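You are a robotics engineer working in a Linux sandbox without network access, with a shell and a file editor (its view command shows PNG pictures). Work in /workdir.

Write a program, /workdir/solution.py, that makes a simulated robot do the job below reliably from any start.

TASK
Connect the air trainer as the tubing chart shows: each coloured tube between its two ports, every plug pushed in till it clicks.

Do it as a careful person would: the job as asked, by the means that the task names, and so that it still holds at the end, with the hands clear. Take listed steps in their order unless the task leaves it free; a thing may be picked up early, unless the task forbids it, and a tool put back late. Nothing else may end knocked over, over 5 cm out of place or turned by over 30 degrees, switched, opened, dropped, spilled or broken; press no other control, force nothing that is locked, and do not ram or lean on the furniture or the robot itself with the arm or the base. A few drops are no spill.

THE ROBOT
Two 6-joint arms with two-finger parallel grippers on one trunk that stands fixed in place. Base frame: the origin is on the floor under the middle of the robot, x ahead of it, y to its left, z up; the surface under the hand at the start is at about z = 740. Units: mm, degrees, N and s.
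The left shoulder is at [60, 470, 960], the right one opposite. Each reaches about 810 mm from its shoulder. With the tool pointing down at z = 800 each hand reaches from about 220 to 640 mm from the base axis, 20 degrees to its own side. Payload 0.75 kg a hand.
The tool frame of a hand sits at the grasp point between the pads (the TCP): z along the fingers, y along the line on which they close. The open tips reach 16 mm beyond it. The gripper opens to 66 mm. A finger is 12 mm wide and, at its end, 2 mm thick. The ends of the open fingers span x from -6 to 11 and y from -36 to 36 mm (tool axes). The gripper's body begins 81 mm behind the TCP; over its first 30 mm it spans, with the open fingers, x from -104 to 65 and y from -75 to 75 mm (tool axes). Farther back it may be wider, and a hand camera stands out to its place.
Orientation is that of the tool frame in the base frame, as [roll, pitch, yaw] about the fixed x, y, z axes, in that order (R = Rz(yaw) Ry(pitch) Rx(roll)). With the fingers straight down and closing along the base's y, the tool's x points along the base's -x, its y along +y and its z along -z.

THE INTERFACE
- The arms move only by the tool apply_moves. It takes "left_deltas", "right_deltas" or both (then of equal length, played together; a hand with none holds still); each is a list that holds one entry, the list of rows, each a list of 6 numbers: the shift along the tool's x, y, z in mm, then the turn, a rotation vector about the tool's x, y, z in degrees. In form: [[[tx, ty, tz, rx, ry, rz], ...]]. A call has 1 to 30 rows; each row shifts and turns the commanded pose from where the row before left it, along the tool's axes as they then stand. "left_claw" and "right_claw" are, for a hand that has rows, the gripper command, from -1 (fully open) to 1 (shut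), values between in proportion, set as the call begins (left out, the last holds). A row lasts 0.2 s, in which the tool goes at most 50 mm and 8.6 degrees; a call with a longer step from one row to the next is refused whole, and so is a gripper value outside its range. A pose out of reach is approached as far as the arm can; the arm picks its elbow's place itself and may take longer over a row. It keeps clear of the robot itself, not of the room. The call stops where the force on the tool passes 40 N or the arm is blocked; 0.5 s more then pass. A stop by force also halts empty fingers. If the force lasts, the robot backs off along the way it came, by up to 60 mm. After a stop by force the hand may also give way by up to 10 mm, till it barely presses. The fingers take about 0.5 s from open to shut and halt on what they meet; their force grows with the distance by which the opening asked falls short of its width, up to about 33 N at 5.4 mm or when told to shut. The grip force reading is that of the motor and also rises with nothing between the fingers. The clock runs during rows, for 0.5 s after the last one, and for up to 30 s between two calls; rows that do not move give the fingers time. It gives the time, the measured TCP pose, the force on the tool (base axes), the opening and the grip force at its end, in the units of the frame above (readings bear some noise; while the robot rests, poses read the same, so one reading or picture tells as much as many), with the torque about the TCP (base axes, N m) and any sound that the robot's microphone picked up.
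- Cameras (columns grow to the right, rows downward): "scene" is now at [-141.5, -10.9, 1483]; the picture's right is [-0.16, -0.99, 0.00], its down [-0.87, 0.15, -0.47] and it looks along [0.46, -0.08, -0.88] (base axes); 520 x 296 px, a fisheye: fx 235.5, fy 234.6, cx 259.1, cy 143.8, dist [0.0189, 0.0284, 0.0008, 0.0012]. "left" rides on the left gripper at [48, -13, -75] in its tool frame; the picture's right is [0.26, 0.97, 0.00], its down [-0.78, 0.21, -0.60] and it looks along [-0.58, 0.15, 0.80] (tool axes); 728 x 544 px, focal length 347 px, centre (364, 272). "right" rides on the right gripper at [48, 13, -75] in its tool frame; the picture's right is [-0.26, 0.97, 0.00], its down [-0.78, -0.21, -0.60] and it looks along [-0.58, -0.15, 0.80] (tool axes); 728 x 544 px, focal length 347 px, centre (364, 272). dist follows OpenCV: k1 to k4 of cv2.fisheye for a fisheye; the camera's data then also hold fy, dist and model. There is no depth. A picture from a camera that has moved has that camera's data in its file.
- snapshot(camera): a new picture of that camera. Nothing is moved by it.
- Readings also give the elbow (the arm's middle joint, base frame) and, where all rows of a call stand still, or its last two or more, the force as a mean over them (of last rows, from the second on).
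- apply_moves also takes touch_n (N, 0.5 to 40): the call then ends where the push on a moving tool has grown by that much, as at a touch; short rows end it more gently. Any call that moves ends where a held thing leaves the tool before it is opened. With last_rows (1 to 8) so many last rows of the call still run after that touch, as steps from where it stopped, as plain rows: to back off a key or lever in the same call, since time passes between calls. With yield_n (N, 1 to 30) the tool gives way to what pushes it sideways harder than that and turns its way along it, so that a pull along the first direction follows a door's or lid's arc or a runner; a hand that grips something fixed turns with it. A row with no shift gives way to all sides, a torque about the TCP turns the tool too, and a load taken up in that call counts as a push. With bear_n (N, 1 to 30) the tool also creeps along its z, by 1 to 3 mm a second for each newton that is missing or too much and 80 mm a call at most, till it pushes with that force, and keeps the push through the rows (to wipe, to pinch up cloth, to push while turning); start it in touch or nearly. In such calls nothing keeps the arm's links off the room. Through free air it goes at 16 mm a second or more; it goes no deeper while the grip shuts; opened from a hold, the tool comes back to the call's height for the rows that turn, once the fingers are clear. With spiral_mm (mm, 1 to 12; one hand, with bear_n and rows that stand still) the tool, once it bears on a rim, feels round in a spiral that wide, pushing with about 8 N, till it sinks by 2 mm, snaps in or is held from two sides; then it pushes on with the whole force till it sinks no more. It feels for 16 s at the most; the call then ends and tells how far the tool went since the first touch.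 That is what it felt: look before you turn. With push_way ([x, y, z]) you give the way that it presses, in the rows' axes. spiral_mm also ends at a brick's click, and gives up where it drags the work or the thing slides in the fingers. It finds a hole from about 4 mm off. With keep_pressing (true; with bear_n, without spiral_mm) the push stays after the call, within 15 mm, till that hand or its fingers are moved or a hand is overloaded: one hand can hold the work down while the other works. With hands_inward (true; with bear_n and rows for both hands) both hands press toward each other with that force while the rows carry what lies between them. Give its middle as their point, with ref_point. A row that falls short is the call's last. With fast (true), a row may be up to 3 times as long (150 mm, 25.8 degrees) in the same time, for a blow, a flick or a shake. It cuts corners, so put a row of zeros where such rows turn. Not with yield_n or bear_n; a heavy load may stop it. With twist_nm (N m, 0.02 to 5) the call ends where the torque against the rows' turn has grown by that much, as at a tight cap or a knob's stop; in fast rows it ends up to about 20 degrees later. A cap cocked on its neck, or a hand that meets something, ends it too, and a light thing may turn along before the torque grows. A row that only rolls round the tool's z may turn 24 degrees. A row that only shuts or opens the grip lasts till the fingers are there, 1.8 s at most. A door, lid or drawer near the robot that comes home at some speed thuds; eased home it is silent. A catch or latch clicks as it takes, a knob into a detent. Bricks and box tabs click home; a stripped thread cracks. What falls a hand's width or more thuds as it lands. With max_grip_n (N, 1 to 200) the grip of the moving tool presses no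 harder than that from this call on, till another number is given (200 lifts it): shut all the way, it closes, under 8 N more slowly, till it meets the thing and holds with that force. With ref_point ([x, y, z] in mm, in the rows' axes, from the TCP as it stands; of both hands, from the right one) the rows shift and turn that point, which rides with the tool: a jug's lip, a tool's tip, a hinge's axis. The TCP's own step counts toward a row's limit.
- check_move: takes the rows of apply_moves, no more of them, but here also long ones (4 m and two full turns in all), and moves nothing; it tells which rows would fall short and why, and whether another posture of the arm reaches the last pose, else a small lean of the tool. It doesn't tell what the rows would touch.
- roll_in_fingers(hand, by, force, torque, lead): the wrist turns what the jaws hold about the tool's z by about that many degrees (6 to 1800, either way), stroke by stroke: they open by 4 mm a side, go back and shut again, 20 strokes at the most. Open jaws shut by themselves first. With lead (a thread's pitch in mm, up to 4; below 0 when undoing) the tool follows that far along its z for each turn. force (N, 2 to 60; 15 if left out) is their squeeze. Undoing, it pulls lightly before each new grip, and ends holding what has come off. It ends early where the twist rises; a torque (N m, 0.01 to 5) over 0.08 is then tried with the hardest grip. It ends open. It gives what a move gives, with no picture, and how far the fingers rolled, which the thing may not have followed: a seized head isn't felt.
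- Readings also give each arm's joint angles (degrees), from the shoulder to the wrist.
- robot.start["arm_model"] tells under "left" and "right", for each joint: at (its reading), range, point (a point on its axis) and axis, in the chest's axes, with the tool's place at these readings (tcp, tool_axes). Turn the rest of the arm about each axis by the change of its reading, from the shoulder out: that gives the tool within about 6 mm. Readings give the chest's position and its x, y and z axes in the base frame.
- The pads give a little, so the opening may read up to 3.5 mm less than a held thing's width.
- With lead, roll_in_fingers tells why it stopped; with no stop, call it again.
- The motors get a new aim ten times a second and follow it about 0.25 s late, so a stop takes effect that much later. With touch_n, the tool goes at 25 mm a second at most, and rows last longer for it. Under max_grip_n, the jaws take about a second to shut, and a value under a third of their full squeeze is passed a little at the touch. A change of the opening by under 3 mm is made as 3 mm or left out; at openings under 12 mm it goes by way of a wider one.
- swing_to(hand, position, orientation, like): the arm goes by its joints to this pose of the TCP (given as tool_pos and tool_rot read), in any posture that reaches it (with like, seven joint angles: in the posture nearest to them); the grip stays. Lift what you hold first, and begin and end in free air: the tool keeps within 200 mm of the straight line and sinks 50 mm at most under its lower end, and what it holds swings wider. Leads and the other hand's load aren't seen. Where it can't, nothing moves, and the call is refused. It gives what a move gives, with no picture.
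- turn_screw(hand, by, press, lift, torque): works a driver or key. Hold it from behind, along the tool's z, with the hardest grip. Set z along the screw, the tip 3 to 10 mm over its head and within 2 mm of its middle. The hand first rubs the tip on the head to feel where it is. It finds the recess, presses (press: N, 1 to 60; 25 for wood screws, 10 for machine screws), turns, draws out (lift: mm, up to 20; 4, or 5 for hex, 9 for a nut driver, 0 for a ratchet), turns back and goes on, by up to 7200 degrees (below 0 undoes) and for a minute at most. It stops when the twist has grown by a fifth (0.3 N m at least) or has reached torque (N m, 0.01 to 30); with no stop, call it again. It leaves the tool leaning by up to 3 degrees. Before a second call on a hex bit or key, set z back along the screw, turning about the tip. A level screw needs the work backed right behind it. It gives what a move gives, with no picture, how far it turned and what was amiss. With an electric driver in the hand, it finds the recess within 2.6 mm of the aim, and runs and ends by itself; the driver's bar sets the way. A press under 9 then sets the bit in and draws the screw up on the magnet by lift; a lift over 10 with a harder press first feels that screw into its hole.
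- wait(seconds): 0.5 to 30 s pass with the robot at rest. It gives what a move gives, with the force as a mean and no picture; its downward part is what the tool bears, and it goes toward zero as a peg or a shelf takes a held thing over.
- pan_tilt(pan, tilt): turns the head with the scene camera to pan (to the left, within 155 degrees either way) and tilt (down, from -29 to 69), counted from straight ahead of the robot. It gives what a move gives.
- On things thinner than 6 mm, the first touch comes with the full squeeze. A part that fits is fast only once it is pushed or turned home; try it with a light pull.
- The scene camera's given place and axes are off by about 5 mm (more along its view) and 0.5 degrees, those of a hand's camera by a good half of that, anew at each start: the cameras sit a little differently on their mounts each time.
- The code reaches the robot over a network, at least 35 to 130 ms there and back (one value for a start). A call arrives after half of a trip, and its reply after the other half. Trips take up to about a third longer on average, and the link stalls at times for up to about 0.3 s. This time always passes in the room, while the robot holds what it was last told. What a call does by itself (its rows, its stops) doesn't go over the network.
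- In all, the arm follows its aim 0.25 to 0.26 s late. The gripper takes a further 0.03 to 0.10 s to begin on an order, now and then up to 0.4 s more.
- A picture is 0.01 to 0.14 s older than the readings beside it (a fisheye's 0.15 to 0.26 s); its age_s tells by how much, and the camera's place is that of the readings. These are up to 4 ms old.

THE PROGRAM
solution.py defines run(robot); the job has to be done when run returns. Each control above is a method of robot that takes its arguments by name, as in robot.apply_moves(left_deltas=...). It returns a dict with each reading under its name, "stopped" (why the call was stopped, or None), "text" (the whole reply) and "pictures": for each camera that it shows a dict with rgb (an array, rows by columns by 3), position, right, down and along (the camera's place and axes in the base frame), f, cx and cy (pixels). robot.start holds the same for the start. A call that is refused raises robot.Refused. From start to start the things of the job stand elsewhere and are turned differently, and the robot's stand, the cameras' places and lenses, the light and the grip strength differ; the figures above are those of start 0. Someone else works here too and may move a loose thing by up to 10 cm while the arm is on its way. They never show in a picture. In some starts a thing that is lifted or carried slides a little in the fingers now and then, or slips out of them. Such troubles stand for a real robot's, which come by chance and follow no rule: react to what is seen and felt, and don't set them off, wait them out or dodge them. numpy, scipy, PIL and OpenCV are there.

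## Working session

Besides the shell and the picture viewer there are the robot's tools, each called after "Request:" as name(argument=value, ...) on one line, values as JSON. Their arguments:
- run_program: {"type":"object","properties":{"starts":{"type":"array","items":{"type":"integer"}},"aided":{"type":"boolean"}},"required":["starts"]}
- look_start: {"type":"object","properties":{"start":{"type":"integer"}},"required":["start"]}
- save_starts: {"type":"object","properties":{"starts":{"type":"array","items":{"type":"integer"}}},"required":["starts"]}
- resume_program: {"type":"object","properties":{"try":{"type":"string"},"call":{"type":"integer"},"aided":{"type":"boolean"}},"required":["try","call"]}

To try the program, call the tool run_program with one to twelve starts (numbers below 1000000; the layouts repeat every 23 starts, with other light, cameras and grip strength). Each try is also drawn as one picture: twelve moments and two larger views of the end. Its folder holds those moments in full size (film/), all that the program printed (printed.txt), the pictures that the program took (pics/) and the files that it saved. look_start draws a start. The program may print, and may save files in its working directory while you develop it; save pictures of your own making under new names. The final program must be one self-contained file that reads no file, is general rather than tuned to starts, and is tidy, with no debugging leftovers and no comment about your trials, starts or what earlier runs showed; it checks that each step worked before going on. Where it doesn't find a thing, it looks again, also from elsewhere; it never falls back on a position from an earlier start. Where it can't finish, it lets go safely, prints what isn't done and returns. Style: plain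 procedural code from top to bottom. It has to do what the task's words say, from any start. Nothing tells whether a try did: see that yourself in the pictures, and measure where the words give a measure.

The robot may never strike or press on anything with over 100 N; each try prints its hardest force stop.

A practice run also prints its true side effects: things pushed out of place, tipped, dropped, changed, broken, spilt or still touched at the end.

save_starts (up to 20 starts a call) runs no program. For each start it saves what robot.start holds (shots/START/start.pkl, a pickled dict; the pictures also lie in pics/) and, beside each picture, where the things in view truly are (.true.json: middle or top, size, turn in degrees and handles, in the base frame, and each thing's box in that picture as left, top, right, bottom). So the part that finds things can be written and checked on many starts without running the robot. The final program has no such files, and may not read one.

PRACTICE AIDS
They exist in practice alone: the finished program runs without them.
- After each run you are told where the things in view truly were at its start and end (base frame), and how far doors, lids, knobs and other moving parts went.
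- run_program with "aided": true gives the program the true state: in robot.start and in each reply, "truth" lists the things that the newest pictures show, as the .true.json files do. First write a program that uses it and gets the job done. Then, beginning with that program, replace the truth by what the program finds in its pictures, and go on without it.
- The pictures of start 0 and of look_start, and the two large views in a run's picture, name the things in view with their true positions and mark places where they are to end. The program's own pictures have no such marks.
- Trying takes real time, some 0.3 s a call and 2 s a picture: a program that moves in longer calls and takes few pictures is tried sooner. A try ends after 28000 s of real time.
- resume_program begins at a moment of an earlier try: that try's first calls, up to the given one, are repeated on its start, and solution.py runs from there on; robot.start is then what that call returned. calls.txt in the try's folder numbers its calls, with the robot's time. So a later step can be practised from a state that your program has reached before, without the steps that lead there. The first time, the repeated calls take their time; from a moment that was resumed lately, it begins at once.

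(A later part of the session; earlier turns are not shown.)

```bash
cd /workdir && cat src/d_see.py
```

```text
# ---------------------------------------------------------------- pictures

def make_view(job, hand, picture):
    arm = job[hand]
    read = compose(read_camera(picture), invert(arm["read_mount"]))
    view = {"hand": hand, "rgb": np.asarray(picture["rgb"], np.float32), "opening": arm["opening"],
            "lens": (picture["f"], np.array([picture["cx"], picture["cy"]]) - 0.5), "layers": {},
            "angles": solve_joints(arm, read, arm["angles"])[0]}
    view["grey"] = view["rgb"].mean(axis=2)
    view["camera"] = true_camera(job, job["errors"], view)[0]
    return view


def snapshot(job, hand):
    return make_view(job, hand, job["robot"].snapshot(camera=hand)["pictures"][hand])


def project(lens, camera, points):
    local = (points - camera[0]) @ camera[1]
    return local[..., :2] / np.maximum(local[..., 2:], 1.0) * lens[0] + lens[1]


def pixel_slope(lens, camera, points):
    """How the pixels of these points change as the camera is nudged: points by 2 by 6."""
    here = project(lens, camera, points)
    return np.stack([(project(lens, nudge(camera, step), points) - here) / 0.01 for step in 0.01 * np.eye(6)], -1)


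def hit_plane(view, pixels, point, normal):
    """Where the rays through these pixels meet a plane, and their depths there."""
    flat = (np.asarray(pixels, float) - view["lens"][1]) / view["lens"][0]
    rays = np.concatenate([flat, np.ones_like(flat[..., :1])], -1) @ view["camera"][1].T
    depth = (point - view["camera"][0]) @ normal / (rays @ normal + 1e-9)
    return view["camera"][0] + rays * depth[..., None], depth


def sample(image, pixels, outside=0.0):
    pixels = np.asarray(pixels, np.float32)
    return cv2.remap(image, pixels[..., 0], pixels[..., 1], cv2.INTER_LINEAR, borderValue=outside)


def outline(pixels, spacing):
    """Spots along the hull of these corners: their weights for each corner, and the outward normals."""
    hull = cv2.convexHull(pixels.astype(np.float32), returnPoints=False)[:, 0]
    weights, normals = [], []
    for first, second in zip(hull, np.roll(hull, -1)):
        along = pixels[second] - pixels[first]
        length = np.hypot(*along)
        if length > 1.5:
            count = max(1, int(length / spacing))
            block = np.zeros((count, len(pixels)))
            block[:, second] = (np.arange(count) + 0.5) / count
            block[:, first] = 1 - block[:, second]
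            weights.append(block)
            normals += [[along[1] / length, -along[0] / length]] * count
    return (np.vstack(weights), np.array(normals)) if weights else (np.zeros((0, len(pixels))), np.zeros((0, 2)))


def in_hull(corners, pixels, margin):
    hull = cv2.convexHull(corners.astype(np.float32))
    return np.array([cv2.pointPolygonTest(hull, (float(u), float(v)), True) > -margin for u, v in pixels], bool)


# ---------------------------------------------------------------- the fingers

def finger_corners(opening, side, length=28.0):
    """The corners of the end of one finger, in the tool's frame."""
    corners = []
    for back in (0.0, length):
        inner = opening / 2 + 0.09 * back
        outer = inner + 1.7 + 0.35 * back
        corners += [(-1.9 - 0.35 * back, side * inner, 15.5 - back), (8.05 + 0.28 * back, side * inner, 15.5 - back),
                    (-1.9 - 0.175 * back, side * outer, 15.5 - back), (8.05 + 0.2 * back, side * outer, 15.5 - back)]
    return np.array(corners)


def measure_mount(job, hand, views):
    """Find where the camera sits on the hand, from the edges of the open fingers."""
    given = job[hand]["read_mount"]
    doubt = np.array([2.5, 2.5, 3.5, 0.1, 0.1, 0.1])
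    found = np.zeros(6)
    for reach in (24, 24, 16, 12, 8, 6, 4, 4):
        mount = nudge(given, found)
        matrix, pull = np.diag(doubt ** -2), -found / doubt ** 2
        offsets = np.arange(-reach, reach + 0.1, 0.25)
        for view, side in itertools.product(views, (1, -1)):
            image = cv2.GaussianBlur(view["grey"] if reach < 6 else 100 * np.log(view["grey"] + 25), (0, 0), 1.0)
            corners = finger_corners(view["opening"], side)
            weights, normals = outline(project(view["lens"], mount, corners), 4.0)
            real = weights[:, :4].any(axis=1)
            points, normals = weights[real] @ corners, normals[real]
            across = sample(image, project(view["lens"], mount, points)[:, None] + normals[:, None] * offsets[:, None])
            rise = across[:, 8:] - across[:, :-8]
            miss = offsets[4:-4][rise.argmax(axis=1)]
            weight = (rise.max(axis=1) > 15) / (1 + (4 * miss / reach) ** 2)
            slope = np.einsum("ni,nij->nj", normals, pixel_slope(view["lens"], mount, points))
            matrix += slope.T @ (slope * weight[:, None])
            pull += slope.T @ (weight * miss)
        found += np.linalg.solve(matrix, pull)
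    job[hand]["mount"] = nudge(given, found)


# ---------------------------------------------------------------- the ports, and the arms' errors

def trainer_pose(errors):
    """The trainer's frame: on the line of the ports, level with the button, with x into the ports."""
    return np.array([520.0, 150.0, TABLE_Z + PORT_HEIGHT]) + errors[:3], turn(0, 0, errors[3])


def port_points(errors):
    return place(trainer_pose(errors), np.outer(PORT_Y, [0, 1, 0]))


def ring_match(image, radius):
    """How much each pixel looks like the middle of a thin bright ring in a dark collar."""
    steps = np.arange(-int(1.8 * radius), int(1.8 * radius) + 1)
    distance = np.hypot(*np.meshgrid(steps, steps)) / radius
    collar = (distance < 1.75).astype(np.float32)
    ring = np.exp(-0.5 * ((distance - 1) / 0.14) ** 2)
    ring = (ring - np.average(ring, weights=collar)) * collar
    total, squares = cv2.filter2D(image, -1, collar), cv2.filter2D(image ** 2, -1, collar)
    spread = np.maximum(squares - total ** 2 / collar.sum(), 0) + 4 * collar.sum()
    return cv2.filter2D(image, -1, ring / np.linalg.norm(ring)) / np.sqrt(spread)


def find_rings(view, pose, half_width, half_height, scales, least=0.72):
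    """The pixels of the rings that show in a rectangle on the y-z plane of this pose."""
    grain = 0.4
    across, up = np.arange(-half_width, half_width, grain), np.arange(-half_height, half_height, grain)
    grid = np.stack(np.broadcast_arrays(0.0, across[None], up[:, None]), -1)
    flat = cv2.GaussianBlur(sample(view["grey"], project(view["lens"], view["camera"], place(pose, grid))), (0, 0), 0.8)
    match = np.max([ring_match(flat, scale * RING_RADIUS / grain) for scale in scales], axis=0)
    peaks = (match == ndimage.maximum_filter(match, 25)) & (match > least)
    pixels = []
    for row, column in np.argwhere(peaks[1:-1, 1:-1]):
        near = match[row:row + 3, column:column + 3]
        fine = [0.5 * (a - c) / min(a - 2 * b + c, -1e-6) for a, b, c in (near[1], near[:, 1])]
        spot = grid[row + 1, column + 1] + grain * np.r_[0, fine]
        pixels.append(project(view["lens"], view["camera"], place(pose, spot)))
    return np.array(pixels).reshape(-1, 2)


def predict_rings(job, errors, view, ports):
    """The pixels of these ports' rings, how they change with the errors, and their own scatter."""
    camera, camera_slope = true_camera(job, errors, view)
    points = port_points(errors)[ports]
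    by_camera = pixel_slope(view["lens"], camera, points)
    slope = by_camera @ camera_slope
    slope[..., :3] = -by_camera[..., :3]
    slope[..., 3] = -np.einsum("nij,nj->ni", by_camera[..., :3], np.cross(UP, points - trainer_pose(errors)[0])) * DEGREE
    slack = by_camera.reshape(-1, 6) * SLACK
    scatter = slack @ slack.T + 0.3 ** 2 * np.eye(len(slack))
    return project(view["lens"], camera, points), slope.reshape(len(slack), -1), scatter


def fit_errors(job, sightings, errors, rounds):
    """The errors that best explain the rings seen, their covariance and the misfit that is left."""
    for _ in range(rounds):
        matrix, pull, misfit = np.diag(DOUBT ** -2), -errors / DOUBT ** 2, np.sum((errors / DOUBT) ** 2)
        for sighting in sightings:
            pixels, slope, scatter = predict_rings(job, errors, sighting, sighting["ports"])
            miss = (sighting["pixels"] - pixels).ravel()
            weight = np.linalg.inv(scatter)
            size = miss @ weight @ miss
            if rounds == 1:
                weight /= max(1.0, size / (3 * len(miss)))
            matrix += slope.T @ weight @ slope
            pull += slope.T @ weight @ miss
            misfit += size
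        errors = errors + np.linalg.solve(matrix, pull)
    return errors, np.linalg.inv(matrix), misfit


def make_sighting(view, ports, pixels):
    return {"hand": view["hand"], "angles": view["angles"], "lens": view["lens"],
            "ports": np.array(ports), "pixels": np.array(pixels)}


def name_rings(job, view, pixels):
    """The longest match of the rings, taken from left to right, with the spacing of the ports."""
    trainer = trainer_pose(job["errors"])
    spots = (hit_plane(view, pixels, trainer[0], trainer[1][:, 0])[0] - trainer[0]) @ trainer[1]
    order = np.argsort(-spots[:, 1])
    pixels, spots = pixels[order], spots[order]
    matches = set()
    for rings in itertools.combinations(range(len(pixels)), 3):
        ends = spots[list(rings)]
        line = np.polyfit(ends[:, 1], ends[:, 2], 1)
        on_line = np.abs(np.polyval(line, spots[:, 1]) - spots[:, 2]) < 2
        if not on_line[list(rings)].all():
            continue
        for ports in itertools.combinations(range(len(PORTS)), 3):
            along = PORT_Y[list(ports)]
            gain, offset, bend = np.linalg.solve(np.c_[ends[:, 1], np.ones(3), -ends[:, 1] * along], along)
            if 0.6 < gain < 1.6 and abs(bend) < 1e-3:
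                gaps = np.abs(((gain * spots[:, 1] + offset) / (1 + bend * spots[:, 1]))[:, None] - PORT_Y)
                good = np.flatnonzero(on_line & (gaps.min(axis=1) < 1.5))
                matches.add((tuple(good), tuple(gaps.argmin(axis=1)[good])))
    for rings, ports in sorted(matches, key=lambda match: -len(match[0]))[:6]:
        if len(rings) >= 5:
            sighting = make_sighting(view, ports, pixels[list(rings)])
            sightings = job["sightings"] + [sighting]
            errors, spread, misfit = fit_errors(job, sightings, job["errors"], 6)
            if misfit < 40 + 5 * sum(len(each["ports"]) for each in sightings):
                job.update(errors=errors, spread=spread, sightings=sightings)
                return True
    return False


def find_trainer(job, view):
    """Look for the whole row of ports in a view, knowing only roughly where it stands."""
    middle, rotation = trainer_pose(job["errors"])
    window = np.array([middle[0], view["camera"][0][1], middle[2]]), rotation
    pixels = find_rings(view, window, 400, 90, (0.72, 0.85, 1.0, 1.17, 1.37), 0.68)
    return 5 <= len(pixels) <= 16 and name_rings(job, view, pixels)


def follow_rings(job, view):
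    """Find the rings of the free ports near where they are expected and refine the errors by them."""
    trainer, points = trainer_pose(job["errors"]), port_points(job["errors"])
    expected, slope, scatter = predict_rings(job, job["errors"], view, np.arange(len(PORTS)))
    scatter = scatter + slope @ job["spread"] @ slope.T
    found = {}
    for port, point in enumerate(points):
        ray = point - view["camera"][0]
        inside = np.all((expected[port] > 8) & (expected[port] < np.array(view["grey"].shape[::-1]) - 8))
        if inside and port not in job["filled"] and ray @ trainer[1][:, 0] > 0.45 * np.linalg.norm(ray):
            pixels = find_rings(view, (point, trainer[1]), 22, 22, (1.0,), 0.8)
            if len(pixels) == 1:
                found[port] = pixels[0]
    while found:
        ports = list(found)
        rows = np.ravel([(2 * port, 2 * port + 1) for port in ports])
        weight = np.linalg.inv(scatter[np.ix_(rows, rows)])
        surprise = weight @ (np.array(list(found.values())) - expected[ports]).ravel() / np.sqrt(np.diag(weight))
        if np.abs(surprise).max() < 6:
            job["sightings"].append(make_sighting(view, ports, list(found.values())))
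            for _ in range(2):
                job["errors"], job["spread"], _ = fit_errors(job, job["sightings"], job["errors"], 1)
            view["camera"] = true_camera(job, job["errors"], view)[0]
            break
        del found[ports[np.abs(surprise).argmax() // 2]]
    view["rings"] = found


def look(job, hand):
    view = snapshot(job, hand)
    follow_rings(job, view)
    return view


# ---------------------------------------------------------------- the plugs

def octagons(*sections):
    """The corners of eight-sided sections of a plug, each given as (x, radius across the flats)."""
    angles = (22.5 + 45 * np.arange(8)) * DEGREE
    return np.vstack([np.c_[np.full(8, x), np.cos(angles), np.sin(angles)] * [1, 1.082 * radius, 1.082 * radius]
                      for x, radius in sections])


BODY = octagons((-BODY_END, 6.5), (1 - BODY_END, PLUG_RADIUS), (BODY_END - 1, PLUG_RADIUS), (BODY_END, 6.5))
FERRULE = octagons((-BODY_END, 4.6), (FERRULE_END, 3.2), (FERRULE_END - 8, 3.0))
NIPPLE = octagons((BODY_END, 3.0), (NIPPLE_END, 3.0))


def colour_layers(view, colour):
    """Where a view shows this colour, and how strongly."""
    if "hsv" not in view:
        view["hsv"] = cv2.cvtColor(cv2.GaussianBlur(view["rgb"], (0, 0), 0.8) / 255, cv2.COLOR_RGB2HSV)
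    if colour not in view["layers"]:
        low, middle, high = HUES[colour]
        hue, saturation, value = cv2.split(view["hsv"])
        tinted = ((hue - low) % 360 <= high - low) & (value > 0.12)
        mask = tinted & (saturation > 0.36)
        between = cv2.morphologyEx(mask.astype(np.uint8), cv2.MORPH_CLOSE, np.ones((21, 21), np.uint8))
        mask |= tinted & (between > 0) & (saturation * value > 0.12)
        strength = view["rgb"] @ np.cos((middle - np.array([0, 120, 240])) * DEGREE).astype(np.float32)
        view["layers"][colour] = mask.astype(np.float32), strength
    return view["layers"][colour]


def colour_edges(view, colour, pixels, normals, reach):
    """How far outwards from each pixel the colour ends; NaN where it doesn't end within reach."""
    offsets = np.arange(-reach - 3.5, reach + 3.6, 0.5)
    lines = pixels[:, None] + normals[:, None] * offsets[:, None]
    mask, strength = (sample(layer, lines, np.nan) for layer in colour_layers(view, colour))
    ends = (mask[:, 7:-8] >= 0.5) & (mask[:, 8:-7] < 0.5)
    nearest = np.where(ends, np.abs(offsets[7:-8]), np.inf).argmin(axis=1) + 7
    near = np.take_along_axis(strength, nearest[:, None] + np.arange(-7, 8), axis=1)
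    inner, outer = near[:, :4].mean(axis=1), near[:, -3:].mean(axis=1)
    share = np.clip((near[:, 2:-2] - outer[:, None]) / np.maximum(inner - outer, 1)[:, None], -0.2, 1.2)
    edge = offsets[nearest - 5] - 0.25 + 0.5 * share.sum(axis=1)
    return np.where(ends.any(axis=1) & (inner - outer > 10), edge, np.nan)


def visible_outline(job, view, plug, held):
    """The points of a plug's outline that neither its metal ends nor the fingers hide, with normals."""
    lens, camera, mount = view["lens"], view["camera"], job[view["hand"]]["mount"]
    weights, normals = outline(project(lens, camera, place(plug, BODY)), 2.5)
    points = weights @ BODY
    pixels = project(lens, camera, place(plug, points))
    hidden = np.any((pixels < 5) | (pixels > np.array(view["grey"].shape[::-1]) - 5), axis=1)
    ahead = (camera[0] - plug[0]) @ plug[1][:, 0]
    if abs(ahead) > BODY_END:
        hidden |= in_hull(project(lens, camera, place(plug, NIPPLE if ahead > 0 else FERRULE)), pixels, 1.0)
    for side in [np.sign(mount[0][1])] if held else (1, -1):
        hidden |= in_hull(project(lens, mount, finger_corners(view["opening"], side, 60.0)), pixels, 2.0)
    return points[~hidden], normals[~hidden], 1 - hidden.mean() if len(hidden) else 0.0


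def fit_plug(job, view, colour, guess, doubt, reaches=(8, 6, 4, 3, 3), held=False):
    """Fit a plug's outline to a view; doubt is in the plug's own axes.

    Returns its pose, the share of its visible outline that matches, and the share that is visible."""
    found, doubt = np.zeros(6), np.array(doubt, float)
    for reach in reaches:
        plug = compose(guess, (found[:3], turn(*found[3:])))
        points, normals, visible = visible_outline(job, view, plug, held)
        if len(points) < 8:
            return plug, 0.0, visible
        camera = compose(invert(guess), view["camera"])
        pixels = project(view["lens"], view["camera"], place(plug, points))
        miss = np.nan_to_num(colour_edges(view, colour, pixels, normals, reach), nan=1e3)
        moved = [project(view["lens"], camera, place((step[:3], turn(*step[3:])), points))
                 for step in found + 0.01 * np.eye(6)]
        slope = np.einsum("ni,jni->nj", normals, (np.array(moved) - pixels) / 0.01)
        weight = (miss < 100) / (1 + (3.5 * miss / reach) ** 2) * (3 / reach) ** 2
        found += np.linalg.solve(slope.T @ (slope * weight[:, None]) + np.diag(doubt ** -2),
                                 slope.T @ (weight * miss) - found / doubt ** 2)
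    return compose(guess, (found[:3], turn(*found[3:]))), np.mean(np.abs(miss) < 1.3), visible


def overlap(view, mask, plug):
    """The share of a plug's silhouette that a mask covers."""
    corners = project(view["lens"], view["camera"], place(plug, BODY))
    hull = cv2.convexHull(np.round(corners).astype(np.int32))
    left, top, width, height = cv2.boundingRect(hull)
    if max(width, height) > 400:
        return 0.0
    shape = cv2.fillConvexPoly(np.zeros((height, width), np.uint8), hull - (left, top), 1)
    pixels = np.argwhere(shape)[:, ::-1] + (left, top)
    return sample(mask, pixels[None, ::1 + len(pixels) // 2000]).mean()


def tube_behind(view, colour, plug):
    """How much of the stretch just behind a plug's ferrule shows the tube's colour."""
    grid = np.stack(np.broadcast_arrays(FERRULE_END - np.arange(2.0, 12.0)[:, None], np.arange(-3.0, 3.1)[None], 0.0), -1)
    pixels = project(view["lens"], view["camera"], place(plug, grid))
    return sample(colour_layers(view, colour)[0], pixels).max(axis=1).mean()


def table_height(job):
    return trainer_pose(job["errors"])[0][2] - PORT_HEIGHT


def find_plugs(job, view, colour):
    """The loose plugs of one colour in a view, each as (pose, how well it is seen)."""
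    mask = colour_layers(view, colour)[0]
    level = UP * (table_height(job) + PLUG_RADIUS)
    trainer, ports = trainer_pose(job["errors"]), port_points(job["errors"])
    thickness = cv2.distanceTransform(mask.astype(np.uint8), cv2.DIST_L2, 5)
    pixels = np.argwhere(thickness > 3)[:, ::-1]
    depth = hit_plane(view, pixels, level, UP)[1]
    thick = pixels[(depth > 0) & (thickness[pixels[:, 1], pixels[:, 0]] * depth > 0.62 * PLUG_RADIUS * view["lens"][0])]
    cores = np.zeros(mask.shape, np.uint8)
    cores[thick[:, 1], thick[:, 0]] = 1
    plugs = []
    for pixel in cv2.connectedComponentsWithStats(cores)[3][1:]:
        middle, depth = hit_plane(view, pixel, level, UP)
        local = (middle - trainer[0]) @ trainer[1]
        behind_ports = local[0] > 25 and PORT_Y[-1] - 130 < local[1] < PORT_Y[0] + 50
        if behind_ports or local[0] > 150 or middle[0] < 150 or np.linalg.norm(middle - view["camera"][0]) > 480:
            continue
        seated = [ports[port] - trainer[1][:, 0] * BODY_END for port in CHART[colour] if port in job["filled"]]
        if any(np.linalg.norm(project(view["lens"], view["camera"], point) - pixel)
               < 9 * view["lens"][0] / np.linalg.norm(point - view["camera"][0]) for point in seated):
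            continue
        guesses = [(middle, turn(0, 0, heading)) for heading in range(0, 180, 15)]
        guess = max(guesses, key=lambda pose: overlap(view, mask, pose))
        plug = fit_plug(job, view, colour, guess, (6, 6, 3, 5, 6, 20))[0]
        back = plug[0], plug[1] @ turn(0, 0, 180)
        behind = [tube_behind(view, colour, pose) for pose in (plug, back)]
        plug, match, visible = fit_plug(job, view, colour, (plug, back)[int(behind[1] > behind[0])],
                                        (6, 6, 3, 5, 6, 20), (3, 3))
        if match > 0.55 and visible > 0.4 and overlap(view, mask, plug) > 0.55:
            plugs.append((plug, match * visible * (0.3 + abs(behind[0] - behind[1]))))
    return plugs
```

```bash
cd /workdir && cat src/e_survey.py src/f_plan.py
```

```text
# ---------------------------------------------------------------- getting to know the place

def get_bearings(job):
    """Measure the cameras' mounts, find the trainer and learn the errors of both arms."""
    for hand in HANDS:
        side = side_of(hand)
        views = [make_view(job, hand, job["robot"].start["pictures"][hand])]
        for y in (380, 220):
            travel(job, hand, (np.array([370.0, side * y, 900.0]), tool_turn(0, -5)))
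            views.append(snapshot(job, hand))
        measure_mount(job, hand, views)
        for x, y, z, tilt, heading in ((330, 130, 880, 45, 0), (380, 90, 860, 45, 0), (300, 60, 900, 50, -10),
                                       (350, 200, 880, 45, -15), (400, 150, 880, 40, -10)):
            travel(job, hand, (np.array([x, 30 + side * y, z], float), tool_turn(side * heading, tilt)), opening=0)
            if find_trainer(job, snapshot(job, hand)):
                break
        else:
            raise RuntimeError("the trainer's ports aren't in sight")
        outer = port_points(job["errors"])[::side][0]
        for share, back, up, tilt, heading in ((0.0, 130, 70, 30, 0), (0.0, 90, 140, 5, -20), (0.4, 70, 50, 22, 10),
                                               (0.7, 150, 130, 10, 15), (0.9, 120, 60, 15, -15)):
            position = np.array([outer[0] - back, 40 * side + share * (outer[1] - 40 * side), outer[2] + up])
            for step in range(8):
                pose = position + step * np.array([-10, 10 * side, 0]), tool_turn(side * heading, tilt)
                if strain(job, hand, pose) < 6:
                    travel(job, hand, pose, opening=66)
                    look(job, hand)
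                    break


def overlook(job, point, height):
    """A picture of this spot on the table from about this height, by the hand that has it easiest."""
    choices = []
    for hand, heading, tilt, share in itertools.product(HANDS, (0, -30, 30), (-12, 0, 12, 24), (1.0, 0.8)):
        rotation = tool_turn(heading, tilt)
        sight = rotation @ [-0.22, 0.0, 1.0]
        camera = np.r_[point[:2], table_height(job)] + sight / sight[2] * height * share
        pose = camera - rotation @ job[hand]["mount"][0], rotation
        cost = strain(job, hand, pose) + abs(heading) / 20 + (tilt + 12) / 18 + 5 * (1 - share) + job[hand]["parked"]
        choices.append((cost, hand, pose))
    cost, hand, pose = min(choices, key=lambda choice: choice[0])
    if cost == np.inf:
        return None
    travel(job, hand, pose, opening=20)
    return look(job, hand)


def note_view(job, view):
    """Keep where a view shows loose plugs, and the cells of the table in which it shows tubes."""
    for colour in CHART:
        if any(port not in job["filled"] for port in CHART[colour]):
            for plug, quality in find_plugs(job, view, colour):
                near = [each for each in job["plugs"][colour] if np.linalg.norm(each[0][0] - plug[0]) < 14]
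                if all(quality > each[1] for each in near):
                    others = [each for each in job["plugs"][colour] if not any(each is other for other in near)]
                    job["plugs"][colour] = others + [(plug, quality)]


def find_loose(job, colour):
    """Look over the table, first where they were last, till the loose plugs of a tube are clearly seen."""
    wanted = sum(port not in job["filled"] for port in CHART[colour])
    front = trainer_pose(job["errors"])[0][0]
    hints = [plug[0] for plug, _ in job["plugs"][colour]] + job["hints"][colour]
    middle = np.mean(hints, axis=0) if hints else port_points(job["errors"])[list(CHART[colour])].mean(axis=0)
    spots = [np.array([x, y, 0.0]) for x in np.arange(front - 70, 200, -95) for y in (-520, -320, -110, 110, 320, 520)]
    spots.sort(key=lambda spot: np.linalg.norm((spot - middle)[:2] * [1.5, 1]))
    job["plugs"][colour], job["hints"][colour], doubted = [], [], []
    for spot in hints[:3] + spots:
        height = 320.0
        while spot is not None:
            view = overlook(job, spot, height)
            if view is not None:
                note_view(job, view)
            clear = [plug for plug, quality in sorted(job["plugs"][colour], key=lambda each: -each[1]) if quality > 0.6]
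            if len(clear) >= wanted:
                return clear[:wanted]
            spot, height = next((plug[0] for plug, quality in job["plugs"][colour] if quality <= 0.6 and all(
                np.linalg.norm(plug[0] - other) > 20 for other in doubted)), None), 230.0
            doubted += [] if spot is None else [spot]
    return [plug for plug, _ in sorted(job["plugs"][colour], key=lambda each: -each[1])][:wanted]


def new_job(robot):
    job = {"robot": robot, "errors": np.zeros(len(DOUBT)), "spread": np.diag(DOUBT ** 2), "sightings": [],
           "filled": set(), "plugs": {colour: [] for colour in CHART}, "hints": {colour: [] for colour in CHART}}
    for hand in HANDS:
        job[hand] = describe_arm(robot.start, hand)
    return job


# ---------------------------------------------------------------- choosing what to do

def grip_for(tilt, flip=0):
    """Where a plug taken off the table at this tilt lies in the tool's frame."""
    depth = 15.5 - (6.2 - 5.5 * abs(np.sin(tilt * DEGREE))) / np.cos(tilt * DEGREE)
    return np.array([2.5, 0.0, depth]), tool_turn(flip, tilt).T


def level(plug):
    return plug[0], turn(0, 0, heading_of(plug))


def at_port(job, port, depth, roll):
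    """A plug's pose on a port's axis, with its tip so deep in the port."""
    rotation = trainer_pose(job["errors"])[1]
    return port_points(job["errors"])[port] + rotation[:, 0] * (depth - NIPPLE_END), rotation @ turn(roll, 0, 0)


def hand_points():
    """Points on the surface of the half-open fingers and the gripper's body."""
    fingers = [(x, y * (14 + 0.6 * back), 15.5 - back) for back in range(0, 97, 12) for y in (-1, -0.5, 0.5, 1)
               for x in (-1.9 - 0.35 * back, 8 + 0.28 * back)]
    return np.array(fingers + [(x, y, -81) for x in np.linspace(-104, 65, 8) for y in np.linspace(-75, 75, 7)])


HAND_POINTS = hand_points()


def hits_trainer(job, tool):
    """Whether the hand would touch the trainer's plate, its blocks or what stands on them."""
    x, y, z = place(compose(invert(trainer_pose(job["errors"])), tool), HAND_POINTS).T
    inside = (x > -6) & (z < -28) | (x > -2) & (z < 12) | (x > 6) & (z < 40) | (x > 18) & (z < 70)
    return np.any(inside & (y > -540) & (y < 215))


def holding_cost(job, hand, plug, grip):
    tool = compose(plug, invert(grip))
    cost = strain(job, hand, tool)
    if cost == np.inf or hits_trainer(job, tool):
        return np.inf
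    return cost + 0.3 * strain(job, hand, shifted(tool, z=60))


def turns_well(job, hand, plug, goal, grip, side):
    """Whether the wrist turns the plug the way round that leaves no loop in its tube."""
    spins = []
    for pose in (plug, goal):
        tool = compose(pose, invert(grip))
        x, y, _ = tool[0] - 200 * tool[1][:, 2] - job[hand]["chest"] - job[hand]["points"][1]
        swing = np.arctan2(y, x) / DEGREE
        spins.append(swing + wrap(heading_of(tool) + 180 - swing))
    start = wrap(heading_of(plug) - 60 * side) + 60 * side
    return abs(spins[1] - spins[0] - (heading_of(goal) - start)) < 120


def best_roll(job, hand, port, grip):
    """The cost of pushing a plug held like this into a port, and the best roll about its axis for that."""
    tilt = np.arcsin(grip[1][2, 0]) / DEGREE
    if grip[1][0, 0] > 0 or not 8 < tilt < 35:
        return np.inf, 0
    costs = [(holding_cost(job, hand, at_port(job, port, 14, roll), grip)
              + 0.3 * strain(job, hand, compose(at_port(job, port, -50, roll), invert(grip))) + (roll / 14) ** 2, roll)
             for roll in (0, 10, -10, 20, -20)]
    cost, roll = min(costs)
    return cost + ((tilt - 21) / 8) ** 2, roll


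def side_of_port(colour, port):
    return 1 if port == CHART[colour][0] else -1


def direct_ways(job, colour, plug, port, rolls):
    """The ways, each as (cost, hand, grip), to take a plug from the table straight to its port."""
    ways = []
    for (hand, tilt), cost in rolls.items():
        grip = grip_for(tilt)
        if cost < np.inf and turns_well(job, hand, plug, at_port(job, port, 0, 0), grip, side_of_port(colour, port)):
            ways.append((cost + holding_cost(job, hand, plug, grip), hand, grip))
    return [way for way in ways if way[0] < np.inf]


def port_costs(job, port):
    return {(hand, tilt): best_roll(job, hand, port, grip_for(tilt))[0] for hand in HANDS for tilt in (13, 21, 28)}


def resting_places(job, colour, port):
    """Places to lay a plug down on its way to a port, each with the cost of going on from there."""
    rolls, front = port_costs(job, port), trainer_pose(job["errors"])[0][0]
    fixed = [at_port(job, other, -10, 0)[0] for other in CHART[colour] if other in job["filled"]]
    others = [plug[0] for other in CHART if other != colour for plug, _ in job["plugs"][other]]
    target = at_port(job, port, -130, 0)[0]
    places = []
    for x, y, heading in itertools.product(np.arange(front - 110, 285, -35), np.arange(-350, 351, 35), (0, 35, -35)):
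        plug = np.array([x, y, table_height(job) + PLUG_RADIUS]), turn(0, 0, heading)
        if (abs(y) > 110 and abs(y - target[1]) > 60
                or any(np.linalg.norm(place(plug, [FERRULE_END, 0, 0]) - end) > TUBE_LENGTH[colour] - 50 for end in fixed)):
            continue
        onward = min([way[0] for way in direct_ways(job, colour, plug, port, rolls)], default=np.inf)
        if onward < np.inf:
            crowd = sum(max(0.0, 1 - np.linalg.norm(plug[0] - other) / 70) for other in others)
            places.append((onward + 20 * crowd + abs(heading) / 25 + max(x - front + 200, 0) / 25, plug))
    return sorted(places, key=lambda each: each[0])


def best_place(job, hand, plug, grip, places, side):
    """The cheapest of the resting places for a plug held like this, with its cost."""
    best = np.inf, None
    for onward, goal in places:
        if onward < best[0] and np.linalg.norm(difference(goal, level(plug))[[0, 1, 5]]) > 25:
            cost = onward + holding_cost(job, hand, goal, grip) + np.linalg.norm(goal[0] - plug[0]) / 150
            if cost < best[0] and turns_well(job, hand, plug, goal, grip, side):
                best = cost, goal
    return best


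def choose_pick(job, colour, plugs):
    """Which plug to take next, for which port, with which hand and grip. None if there is no way."""
    ports = [port for port in CHART[colour] if port not in job["filled"]]
    plugs = sorted((level(plug) for plug in plugs), key=lambda plug: -plug[0][1])
    pairs = list(zip(plugs, ports) if len(plugs) == len(ports) else itertools.product(plugs, ports))
    picks = []
    for plug, port in pairs:
        length = np.linalg.norm(port_points(job["errors"])[port] - plug[0])
        picks += [(cost + length / 40, plug, port, hand, grip)
                  for cost, hand, grip in direct_ways(job, colour, plug, port, port_costs(job, port))]
    for plug, port in [] if picks else pairs:
        places = resting_places(job, colour, port)
        for hand, tilt, flip in itertools.product(HANDS, (28, 18, 5, -8), (0, 180)):
            grip = grip_for(tilt, flip)
            cost = holding_cost(job, hand, plug, grip) + flip / 60 + abs(tilt - 15) / 15
            if cost < np.inf:
                cost += best_place(job, hand, plug, grip, places, side_of_port(colour, port))[0]
                picks.append((cost, plug, port, hand, grip))
    cost, *pick = min(picks, key=lambda each: each[0], default=[np.inf])
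    return pick if cost < np.inf else None
```

```bash
cd /workdir && cat src/g_act.py solution.py harness.py
```

```text
# ---------------------------------------------------------------- handling a plug

def holds_plug(job, hand):
    return 12.0 < job[hand]["opening"] < 16.8


def measure_grip(job, hand, colour, view, grip):
    """Where the plug lies in the fingers, which may have let it slide. None if it isn't seen there."""
    tool = true_tool(job, hand, view["angles"])
    best = 0.0, None
    for pitch, along in ((0, 0), (0, 6), (0, -6), (20, 0), (-20, 0), (40, 0), (-40, 0)):
        plug = compose(compose(tool, grip), (np.array([along, 0.0, 0.0]), turn(0, pitch, 0)))
        plug, match, _ = fit_plug(job, view, colour, plug, (5, 0.5, 4, 3, 10, 1.5), (14, 10, 6, 4, 3, 3), held=True)
        best = max(best, (match, compose(invert(tool), plug)), key=lambda each: each[0])
        if match > 0.8:
            break
    return best[1] if best[0] > 0.6 else None


def pick_up(job, hand, colour, plug, grip):
    """Take a plug off the table. Returns where it lies in the fingers, or None if it isn't held."""
    for _ in range(3):
        tool = compose(plug, invert(grip))
        if holding_cost(job, hand, plug, grip) == np.inf:
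            return None
        travel(job, hand, shifted(tool, z=90), shifted(tool, z=48), opening=26)
        view = look(job, hand)
        seen = [each for each, _ in find_plugs(job, view, colour)]
        fitted, match, _ = fit_plug(job, view, colour, plug, (6, 6, 3, 5, 6, 10), (12, 8, 6, 4, 3, 3))
        seen += [fitted] if match > 0.6 else []
        if not seen:
            return None
        found = level(min(seen, key=lambda each: np.linalg.norm(each[0] - plug[0])))
        change, plug = difference(found, plug), found
        print('   pick', hand, plug[0], round(heading_of(plug)), 'change', change, 'match %.2f' % match)  # DEBUG
        if np.linalg.norm(change[:2]) < 8 and abs(change[5]) < 10:
            break
        if np.linalg.norm(change[:2]) > 25 or abs(change[5]) > 30:
            return None
    plug[0][2] = np.clip(plug[0][2], table_height(job) + PLUG_RADIUS, table_height(job) + 16)
    tool = compose(plug, invert(grip))
    move(job, hand, shifted(tool, z=30), shifted(tool, z=18), stride=15.0)
    for height in (7, 1, 0, 0):
        move(job, hand, shifted(tool, z=height), stride=10.0, free=height > 0)
        miss = difference(tool_pose(job, hand), tool)
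        if height < 2 and miss[2] < 1.0 and np.linalg.norm(miss[:2]) < 2.5:
            break
    set_fingers(job, hand, 0)
    print('   shut', job[hand]["opening"], 'miss', miss)  # DEBUG
    if holds_plug(job, hand):
        move(job, hand, shifted(tool, z=25), stride=12.0)
        view = look(job, hand)
        held = measure_grip(job, hand, colour, view, grip) if holds_plug(job, hand) else None
        if held is not None:
            print('   grip', difference(compose(invert(grip), held), (np.zeros(3), np.eye(3))))  # DEBUG
            return held
        move(job, hand, shifted(tool, z=2), stride=12.0, free=False)
    let_go(job, hand)
    return None


def let_go(job, hand):
    """Open the fingers a little and draw them away."""
    set_fingers(job, hand, max(job[hand]["opening"], 14) + 11)
    tool = tool_pose(job, hand)
    move(job, hand, shifted(tool, *(15 * UP - 15 * tool[1][:, 2] * [1, 1, 0])), shifted(tool, *(45 * UP - 25 * tool[1][:, 2] * [1, 1, 0])), stride=15.0)


def carry(job, hand, goal, grip):
    """Carry the held plug low over the table to a pose, keeping back from the ports on a long way."""
    start = compose(tool_pose(job, hand), grip)
    height, lane = table_height(job) + 62, max(trainer_pose(job["errors"])[0][0] - 200, 290)
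    first, last = (joints_for(job, hand, compose((np.r_[pose[0][:2], height], pose[1]), invert(grip)))
                   for pose in (start, goal))
    length = np.linalg.norm(goal[0] - start[0])
    poses = []
    for share in np.linspace(0, 1, 3 + int(length / 50) + int(np.abs(last - first).max() / 25)):
        rotation = compose(true_tool(job, hand, first + share * (last - first)), grip)[1]
        x, y, _ = start[0] + share * (goal[0] - start[0])
        x -= max(x - lane, 0) * min(1.0, 4 * share, 4 * (1 - share)) * np.clip((length - 120) / 120, 0, 1)
        pose = compose((np.array([x, y, height]), rotation), invert(grip))
        if strain(job, hand, pose) < np.inf:
            poses.append(pose)
    for first in range(0, len(poses), 3):
        if not move(job, hand, *poses[first:first + 3], stride=20.0) or not holds_plug(job, hand):
            return False
        print('   carry', poses[first:first + 3][-1][0], job[hand]["force"])  # DEBUG
    return True


def put_down(job, hand, goal, grip):
    """Lower the held plug till it or a finger is just over the table, and let go."""
    tool = compose(goal, invert(grip))
    lowest = min(place(goal, np.vstack([BODY, NIPPLE]))[:, 2].min(), place(tool, finger_corners(15, 1))[:, 2].min())
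    tool = shifted(tool, z=table_height(job) + 1 - lowest)
    move(job, hand, shifted(tool, z=10), stride=15.0)
    move(job, hand, tool, stride=8.0, free=False)
    let_go(job, hand)


def tip_offset(job, hand, port, grip):
    """How deep the held plug's tip is in a port, and how far it is off the port's axis."""
    tip = place(compose(tool_pose(job, hand), grip), [NIPPLE_END, 0, 0])
    return (tip - port_points(job["errors"])[port]) @ trainer_pose(job["errors"])[1]


def find_mouth(job, hand, colour, port, grip, roll):
    """Line the plug up by sight and slide its tip into the port.

    Returns the grip, with the last sighting's error taken into it, and whether the tip is in."""
    rotation = trainer_pose(job["errors"])[1]
    for depth in (-26, -15):
        move(job, hand, compose(at_port(job, port, depth, roll), invert(grip)), stride=12.0)
        view = look(job, hand)
        seen = measure_grip(job, hand, colour, view, grip) if holds_plug(job, hand) else None
        if seen is None or best_roll(job, hand, port, seen)[0] == np.inf:
            return None, False
        print('   line', depth, port in view["rings"], 'grip change', difference(compose(invert(grip), seen), (np.zeros(3), np.eye(3))), 'tip', tip_offset(job, hand, port, seen))  # DEBUG
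        grip = seen
    if port in view["rings"]:
        point = port_points(job["errors"])[port]
        ring = hit_plane(view, view["rings"][port], point, rotation[:, 0])[0]
        grip = grip[0] + (point - ring) @ tool_pose(job, hand)[1], grip[1]
        print('   ring', ring - point)  # DEBUG
    trim = np.zeros(3)
    for depth in (-9, -5, -2, 1, 3, 4, 4, 4, 4):
        goal = shifted(at_port(job, port, depth, roll), *rotation @ trim)
        if not move(job, hand, compose(goal, invert(grip)), stride=8.0, free=depth < -3):
            break
        offset = tip_offset(job, hand, port, grip)
        print('   near', depth, offset, job[hand]["force"])  # DEBUG
        if offset[0] > 2.2:
            return grip, True
        if depth > 0:
            trim[1:] = np.clip(trim[1:] - 0.8 * offset[1:], -4, 4)
    return grip, False


def push_home(job, hand, port, grip, roll):
    """Push straight along the port's axis, harder by steps and rocking a little if it binds, till it clicks."""
    arm, way = job[hand], trainer_pose(job["errors"])[1][:, 0]
    rocking = [(0, 0)] + [(size * pitch, size * yaw) for size in (1.5, 3.0, 4.5)
                          for pitch, yaw in ((1, 0), (-1, 0), (0, 0.6), (0, -0.6))]
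    force, trim, lean, stalls, clicked = 0.0, np.zeros(6), np.zeros(2), 0, False
    depth = tip_offset(job, hand, port, grip)[0]
    for _ in range(30):
        force = min(force + 4, 22.0 if depth > 6 else 10.0)
        rock = lean + rocking[stalls]
        mouth = at_port(job, port, NIPPLE_END, 0)
        plug = compose(compose(mouth, (np.zeros(3), turn(0, *rock))), compose(invert(mouth), at_port(job, port, depth + 1, roll)))
        angles = joints_for(job, hand, compose(plug, invert(grip)))
        tool, axes, points = chain(arm, angles)
        give = twists(axes, points, place(tool, grip[0]))[:3].T / DEGREE / STIFFNESS[:, None]
        lead = give @ way * force
        lead += give[:, 1] * (np.clip(lead[0], -LONGEST_LEAD, LONGEST_LEAD) - lead[0]) / give[0, 1]
        reply = send_aims(job, hand, [angles + trim + lead] * 2, stride=10.0)
        clicked = "snap" in str(reply.get("heard", "")) or "click" in str(reply.get("heard", ""))
        offset = tip_offset(job, hand, port, grip)
        print('   push', force, rock, offset, arm["force"], difference(compose(tool_pose(job, hand), grip), plug)[3:], reply.get("heard"))  # DEBUG
        if clicked or reply["stopped"] or not holds_plug(job, hand) or offset[0] > 18 or np.linalg.norm(offset[1:]) > 4:
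            break
        reached = joints_for(job, hand, compose(shifted(plug, *way * (offset[0] - depth - 1)), invert(grip)))
        trim = np.clip(trim + 0.4 * (reached - arm["angles"]), -1, 1)
        if offset[0] > depth + 0.6:
            lean, stalls = rock, 0
        elif force >= (18 if depth > 6 else 10):
            stalls += 1
        if stalls == len(rocking):
            break
        depth = offset[0]
    send_aims(job, hand, [arm["angles"]], stride=20.0)
    return clicked


def plug_in(job, hand, colour, port, grip):
    """Take the held plug to its port and push it home. Tells whether it clicked; the hand ends empty."""
    roll = best_roll(job, hand, port, grip)[1]
    if carry(job, hand, at_port(job, port, -55, roll), grip):
        for _ in range(3):
            move(job, hand, compose(at_port(job, port, -40, roll), invert(grip)), stride=15.0)
            seen, entered = find_mouth(job, hand, colour, port, grip, roll)
            if seen is None:
                break
            grip = seen
            if entered and push_home(job, hand, port, grip, roll):
                let_go(job, hand)
                return True
            move(job, hand, shifted(tool_pose(job, hand), x=-25), stride=8.0, free=False)
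    set_aside(job, hand, colour, grip)
    return False


def set_aside(job, hand, colour, grip):
    """Lay down whatever is in the fingers near where it is, clear of the ports."""
    plug = compose(tool_pose(job, hand), grip)
    job["hints"][colour].append(plug[0])
    if job[hand]["opening"] > 2:
        goal = shifted(plug, x=min(0.0, trainer_pose(job["errors"])[0][0] - 100 - plug[0][0]))
        move(job, hand, compose(goal, invert(grip)), stride=15.0)
        put_down(job, hand, goal, grip)


# ---------------------------------------------------------------- the job

def advance(job, colour):
    """Take one loose plug of a tube to its port, or to a place from which it can get there."""
    plugs = find_loose(job, colour)
    pick = choose_pick(job, colour, plugs)
    print(colour, 'call', job["robot"].n, [(p[0].round(), round(heading_of(p))) for p in plugs], pick and (pick[0][0].round(), pick[1], pick[2], round(np.arcsin(pick[3][1][2, 0]) / DEGREE)))  # DEBUG
    if pick is None:
        return False
    plug, port, hand, nominal = pick
    grip = pick_up(job, hand, colour, plug, nominal)
    if grip is None:
        return True
    job["plugs"][colour] = [each for each in job["plugs"][colour] if np.linalg.norm(each[0][0] - plug[0]) > 5]
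    side = side_of_port(colour, port)
    if best_roll(job, hand, port, grip)[0] < np.inf and turns_well(job, hand, plug, at_port(job, port, 0, 0), grip, side):
        if plug_in(job, hand, colour, port, grip):
            job["filled"].add(port)
    else:
        goal = best_place(job, hand, plug, nominal, resting_places(job, colour, port), side)[1]
        print('   relay to', goal and (goal[0], heading_of(goal)))  # DEBUG
        if goal is not None and carry(job, hand, goal, nominal):
            put_down(job, hand, compose(goal, compose(invert(nominal), grip)), grip)
            job["hints"][colour].append(goal[0])
        else:
            set_aside(job, hand, colour, grip)
    ends = job["hints"][colour] + [port_points(job["errors"])[each] for each in CHART[colour] if each in job["filled"]]
    for index, (other, quality) in enumerate(job["plugs"][colour]):
        for end in ends:
            gap = (end - other[0]) * [1, 1, 0]
            other = shifted(other, *gap * max(0.0, 1 - (TUBE_LENGTH[colour] + 30) / np.linalg.norm(gap)))
        job["plugs"][colour][index] = other, quality
    return True
import sys
sys.path.insert(0, '/workdir')
from lib import *
from harness import *
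def run(robot):
    job = new_job(Tap(robot))
    try:
        get_bearings(job)
        print('trainer', trainer_pose(job['errors'])[0], job['errors'][3])
        for colour in ('green','red','orange','yellow','blue'):
            for k in range(8):
                if all(p in job['filled'] for p in CHART[colour]): break
                save(job, 'c%d'%job['robot'].n)
                if not advance(job, colour): break
        for h in HANDS: park(job, h)
        robot.snapshot(camera='scene')
    finally:
        print('FILLED', sorted(job['filled'])); dump(job)
import pickle, time, os, numpy as np
np.set_printoptions(precision=1, suppress=True, linewidth=200)
class Tap:
    """Counts the calls and keeps the replies, for looking at a try afterwards."""
    def __init__(s, robot, n=0):
        s.robot=robot; s.start=robot.start; s.Refused=robot.Refused; s.n=n; s.log=[]; s.truth={}; s.last=robot.start; s.t0=time.time()
    def __getattr__(s, name):
        f=getattr(s.robot,name)
        def call(**kw):
            r=f(**kw); s.n+=1
            s.log.append((s.n,name,kw,{k:v for k,v in r.items() if k!='pictures'}))
            if name=='snapshot': s.pic=r
            else: s.last=r
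            extra=[k for k in r if not (k.startswith(('left','right','chest','head')) or k in('stopped','text','time','truth','pictures','taken'))]
            if r.get('stopped') or extra: print('  [call %d %s]'%(s.n,name), r.get('stopped'), {k:r[k] for k in extra})
            return r
        return call
def save(job, name):
    j={k:v for k,v in job.items() if k!='robot'}
    j['n']=job['robot'].n
    pickle.dump(j,open(name+'.pkl','wb')); print('checkpoint',name,'at call',j['n'])
def restore(robot, path):
    j=pickle.load(open(path,'rb')); j['robot']=Tap(robot,j.pop('n')); return j
def keep(job, view, name):
    v={k:x for k,x in view.items() if k not in('layers','hsv','grey')}; v['rgb']=v['rgb'].astype(np.uint8)
    j={k:x for k,x in job.items() if k not in('robot','sightings','views')}
    os.makedirs('v',exist_ok=True); pickle.dump((j,v,job['robot'].pic.get('truth')),open('v/%04d_%s.pkl'%(job['robot'].n,name),'wb'))
def load_view(path):
    j,v,t=pickle.load(open(path,'rb')); v['rgb']=v['rgb'].astype(np.float32); v['grey']=v['rgb'].mean(2); v['layers']={}; j.setdefault('sightings',[]); return j,v,t
def dump(job, name='log'):
    pickle.dump(job['robot'].log, open(name+'.pkl','wb'))
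def show(job, v, c, name):
    keep(job, v, name)
    print(name, job['robot'].n, [(t['centre'], t['yaw']+90, t['tilt']) for t in job['robot'].pic.get('truth',[]) if t['name']==c+' tube plug'])
```

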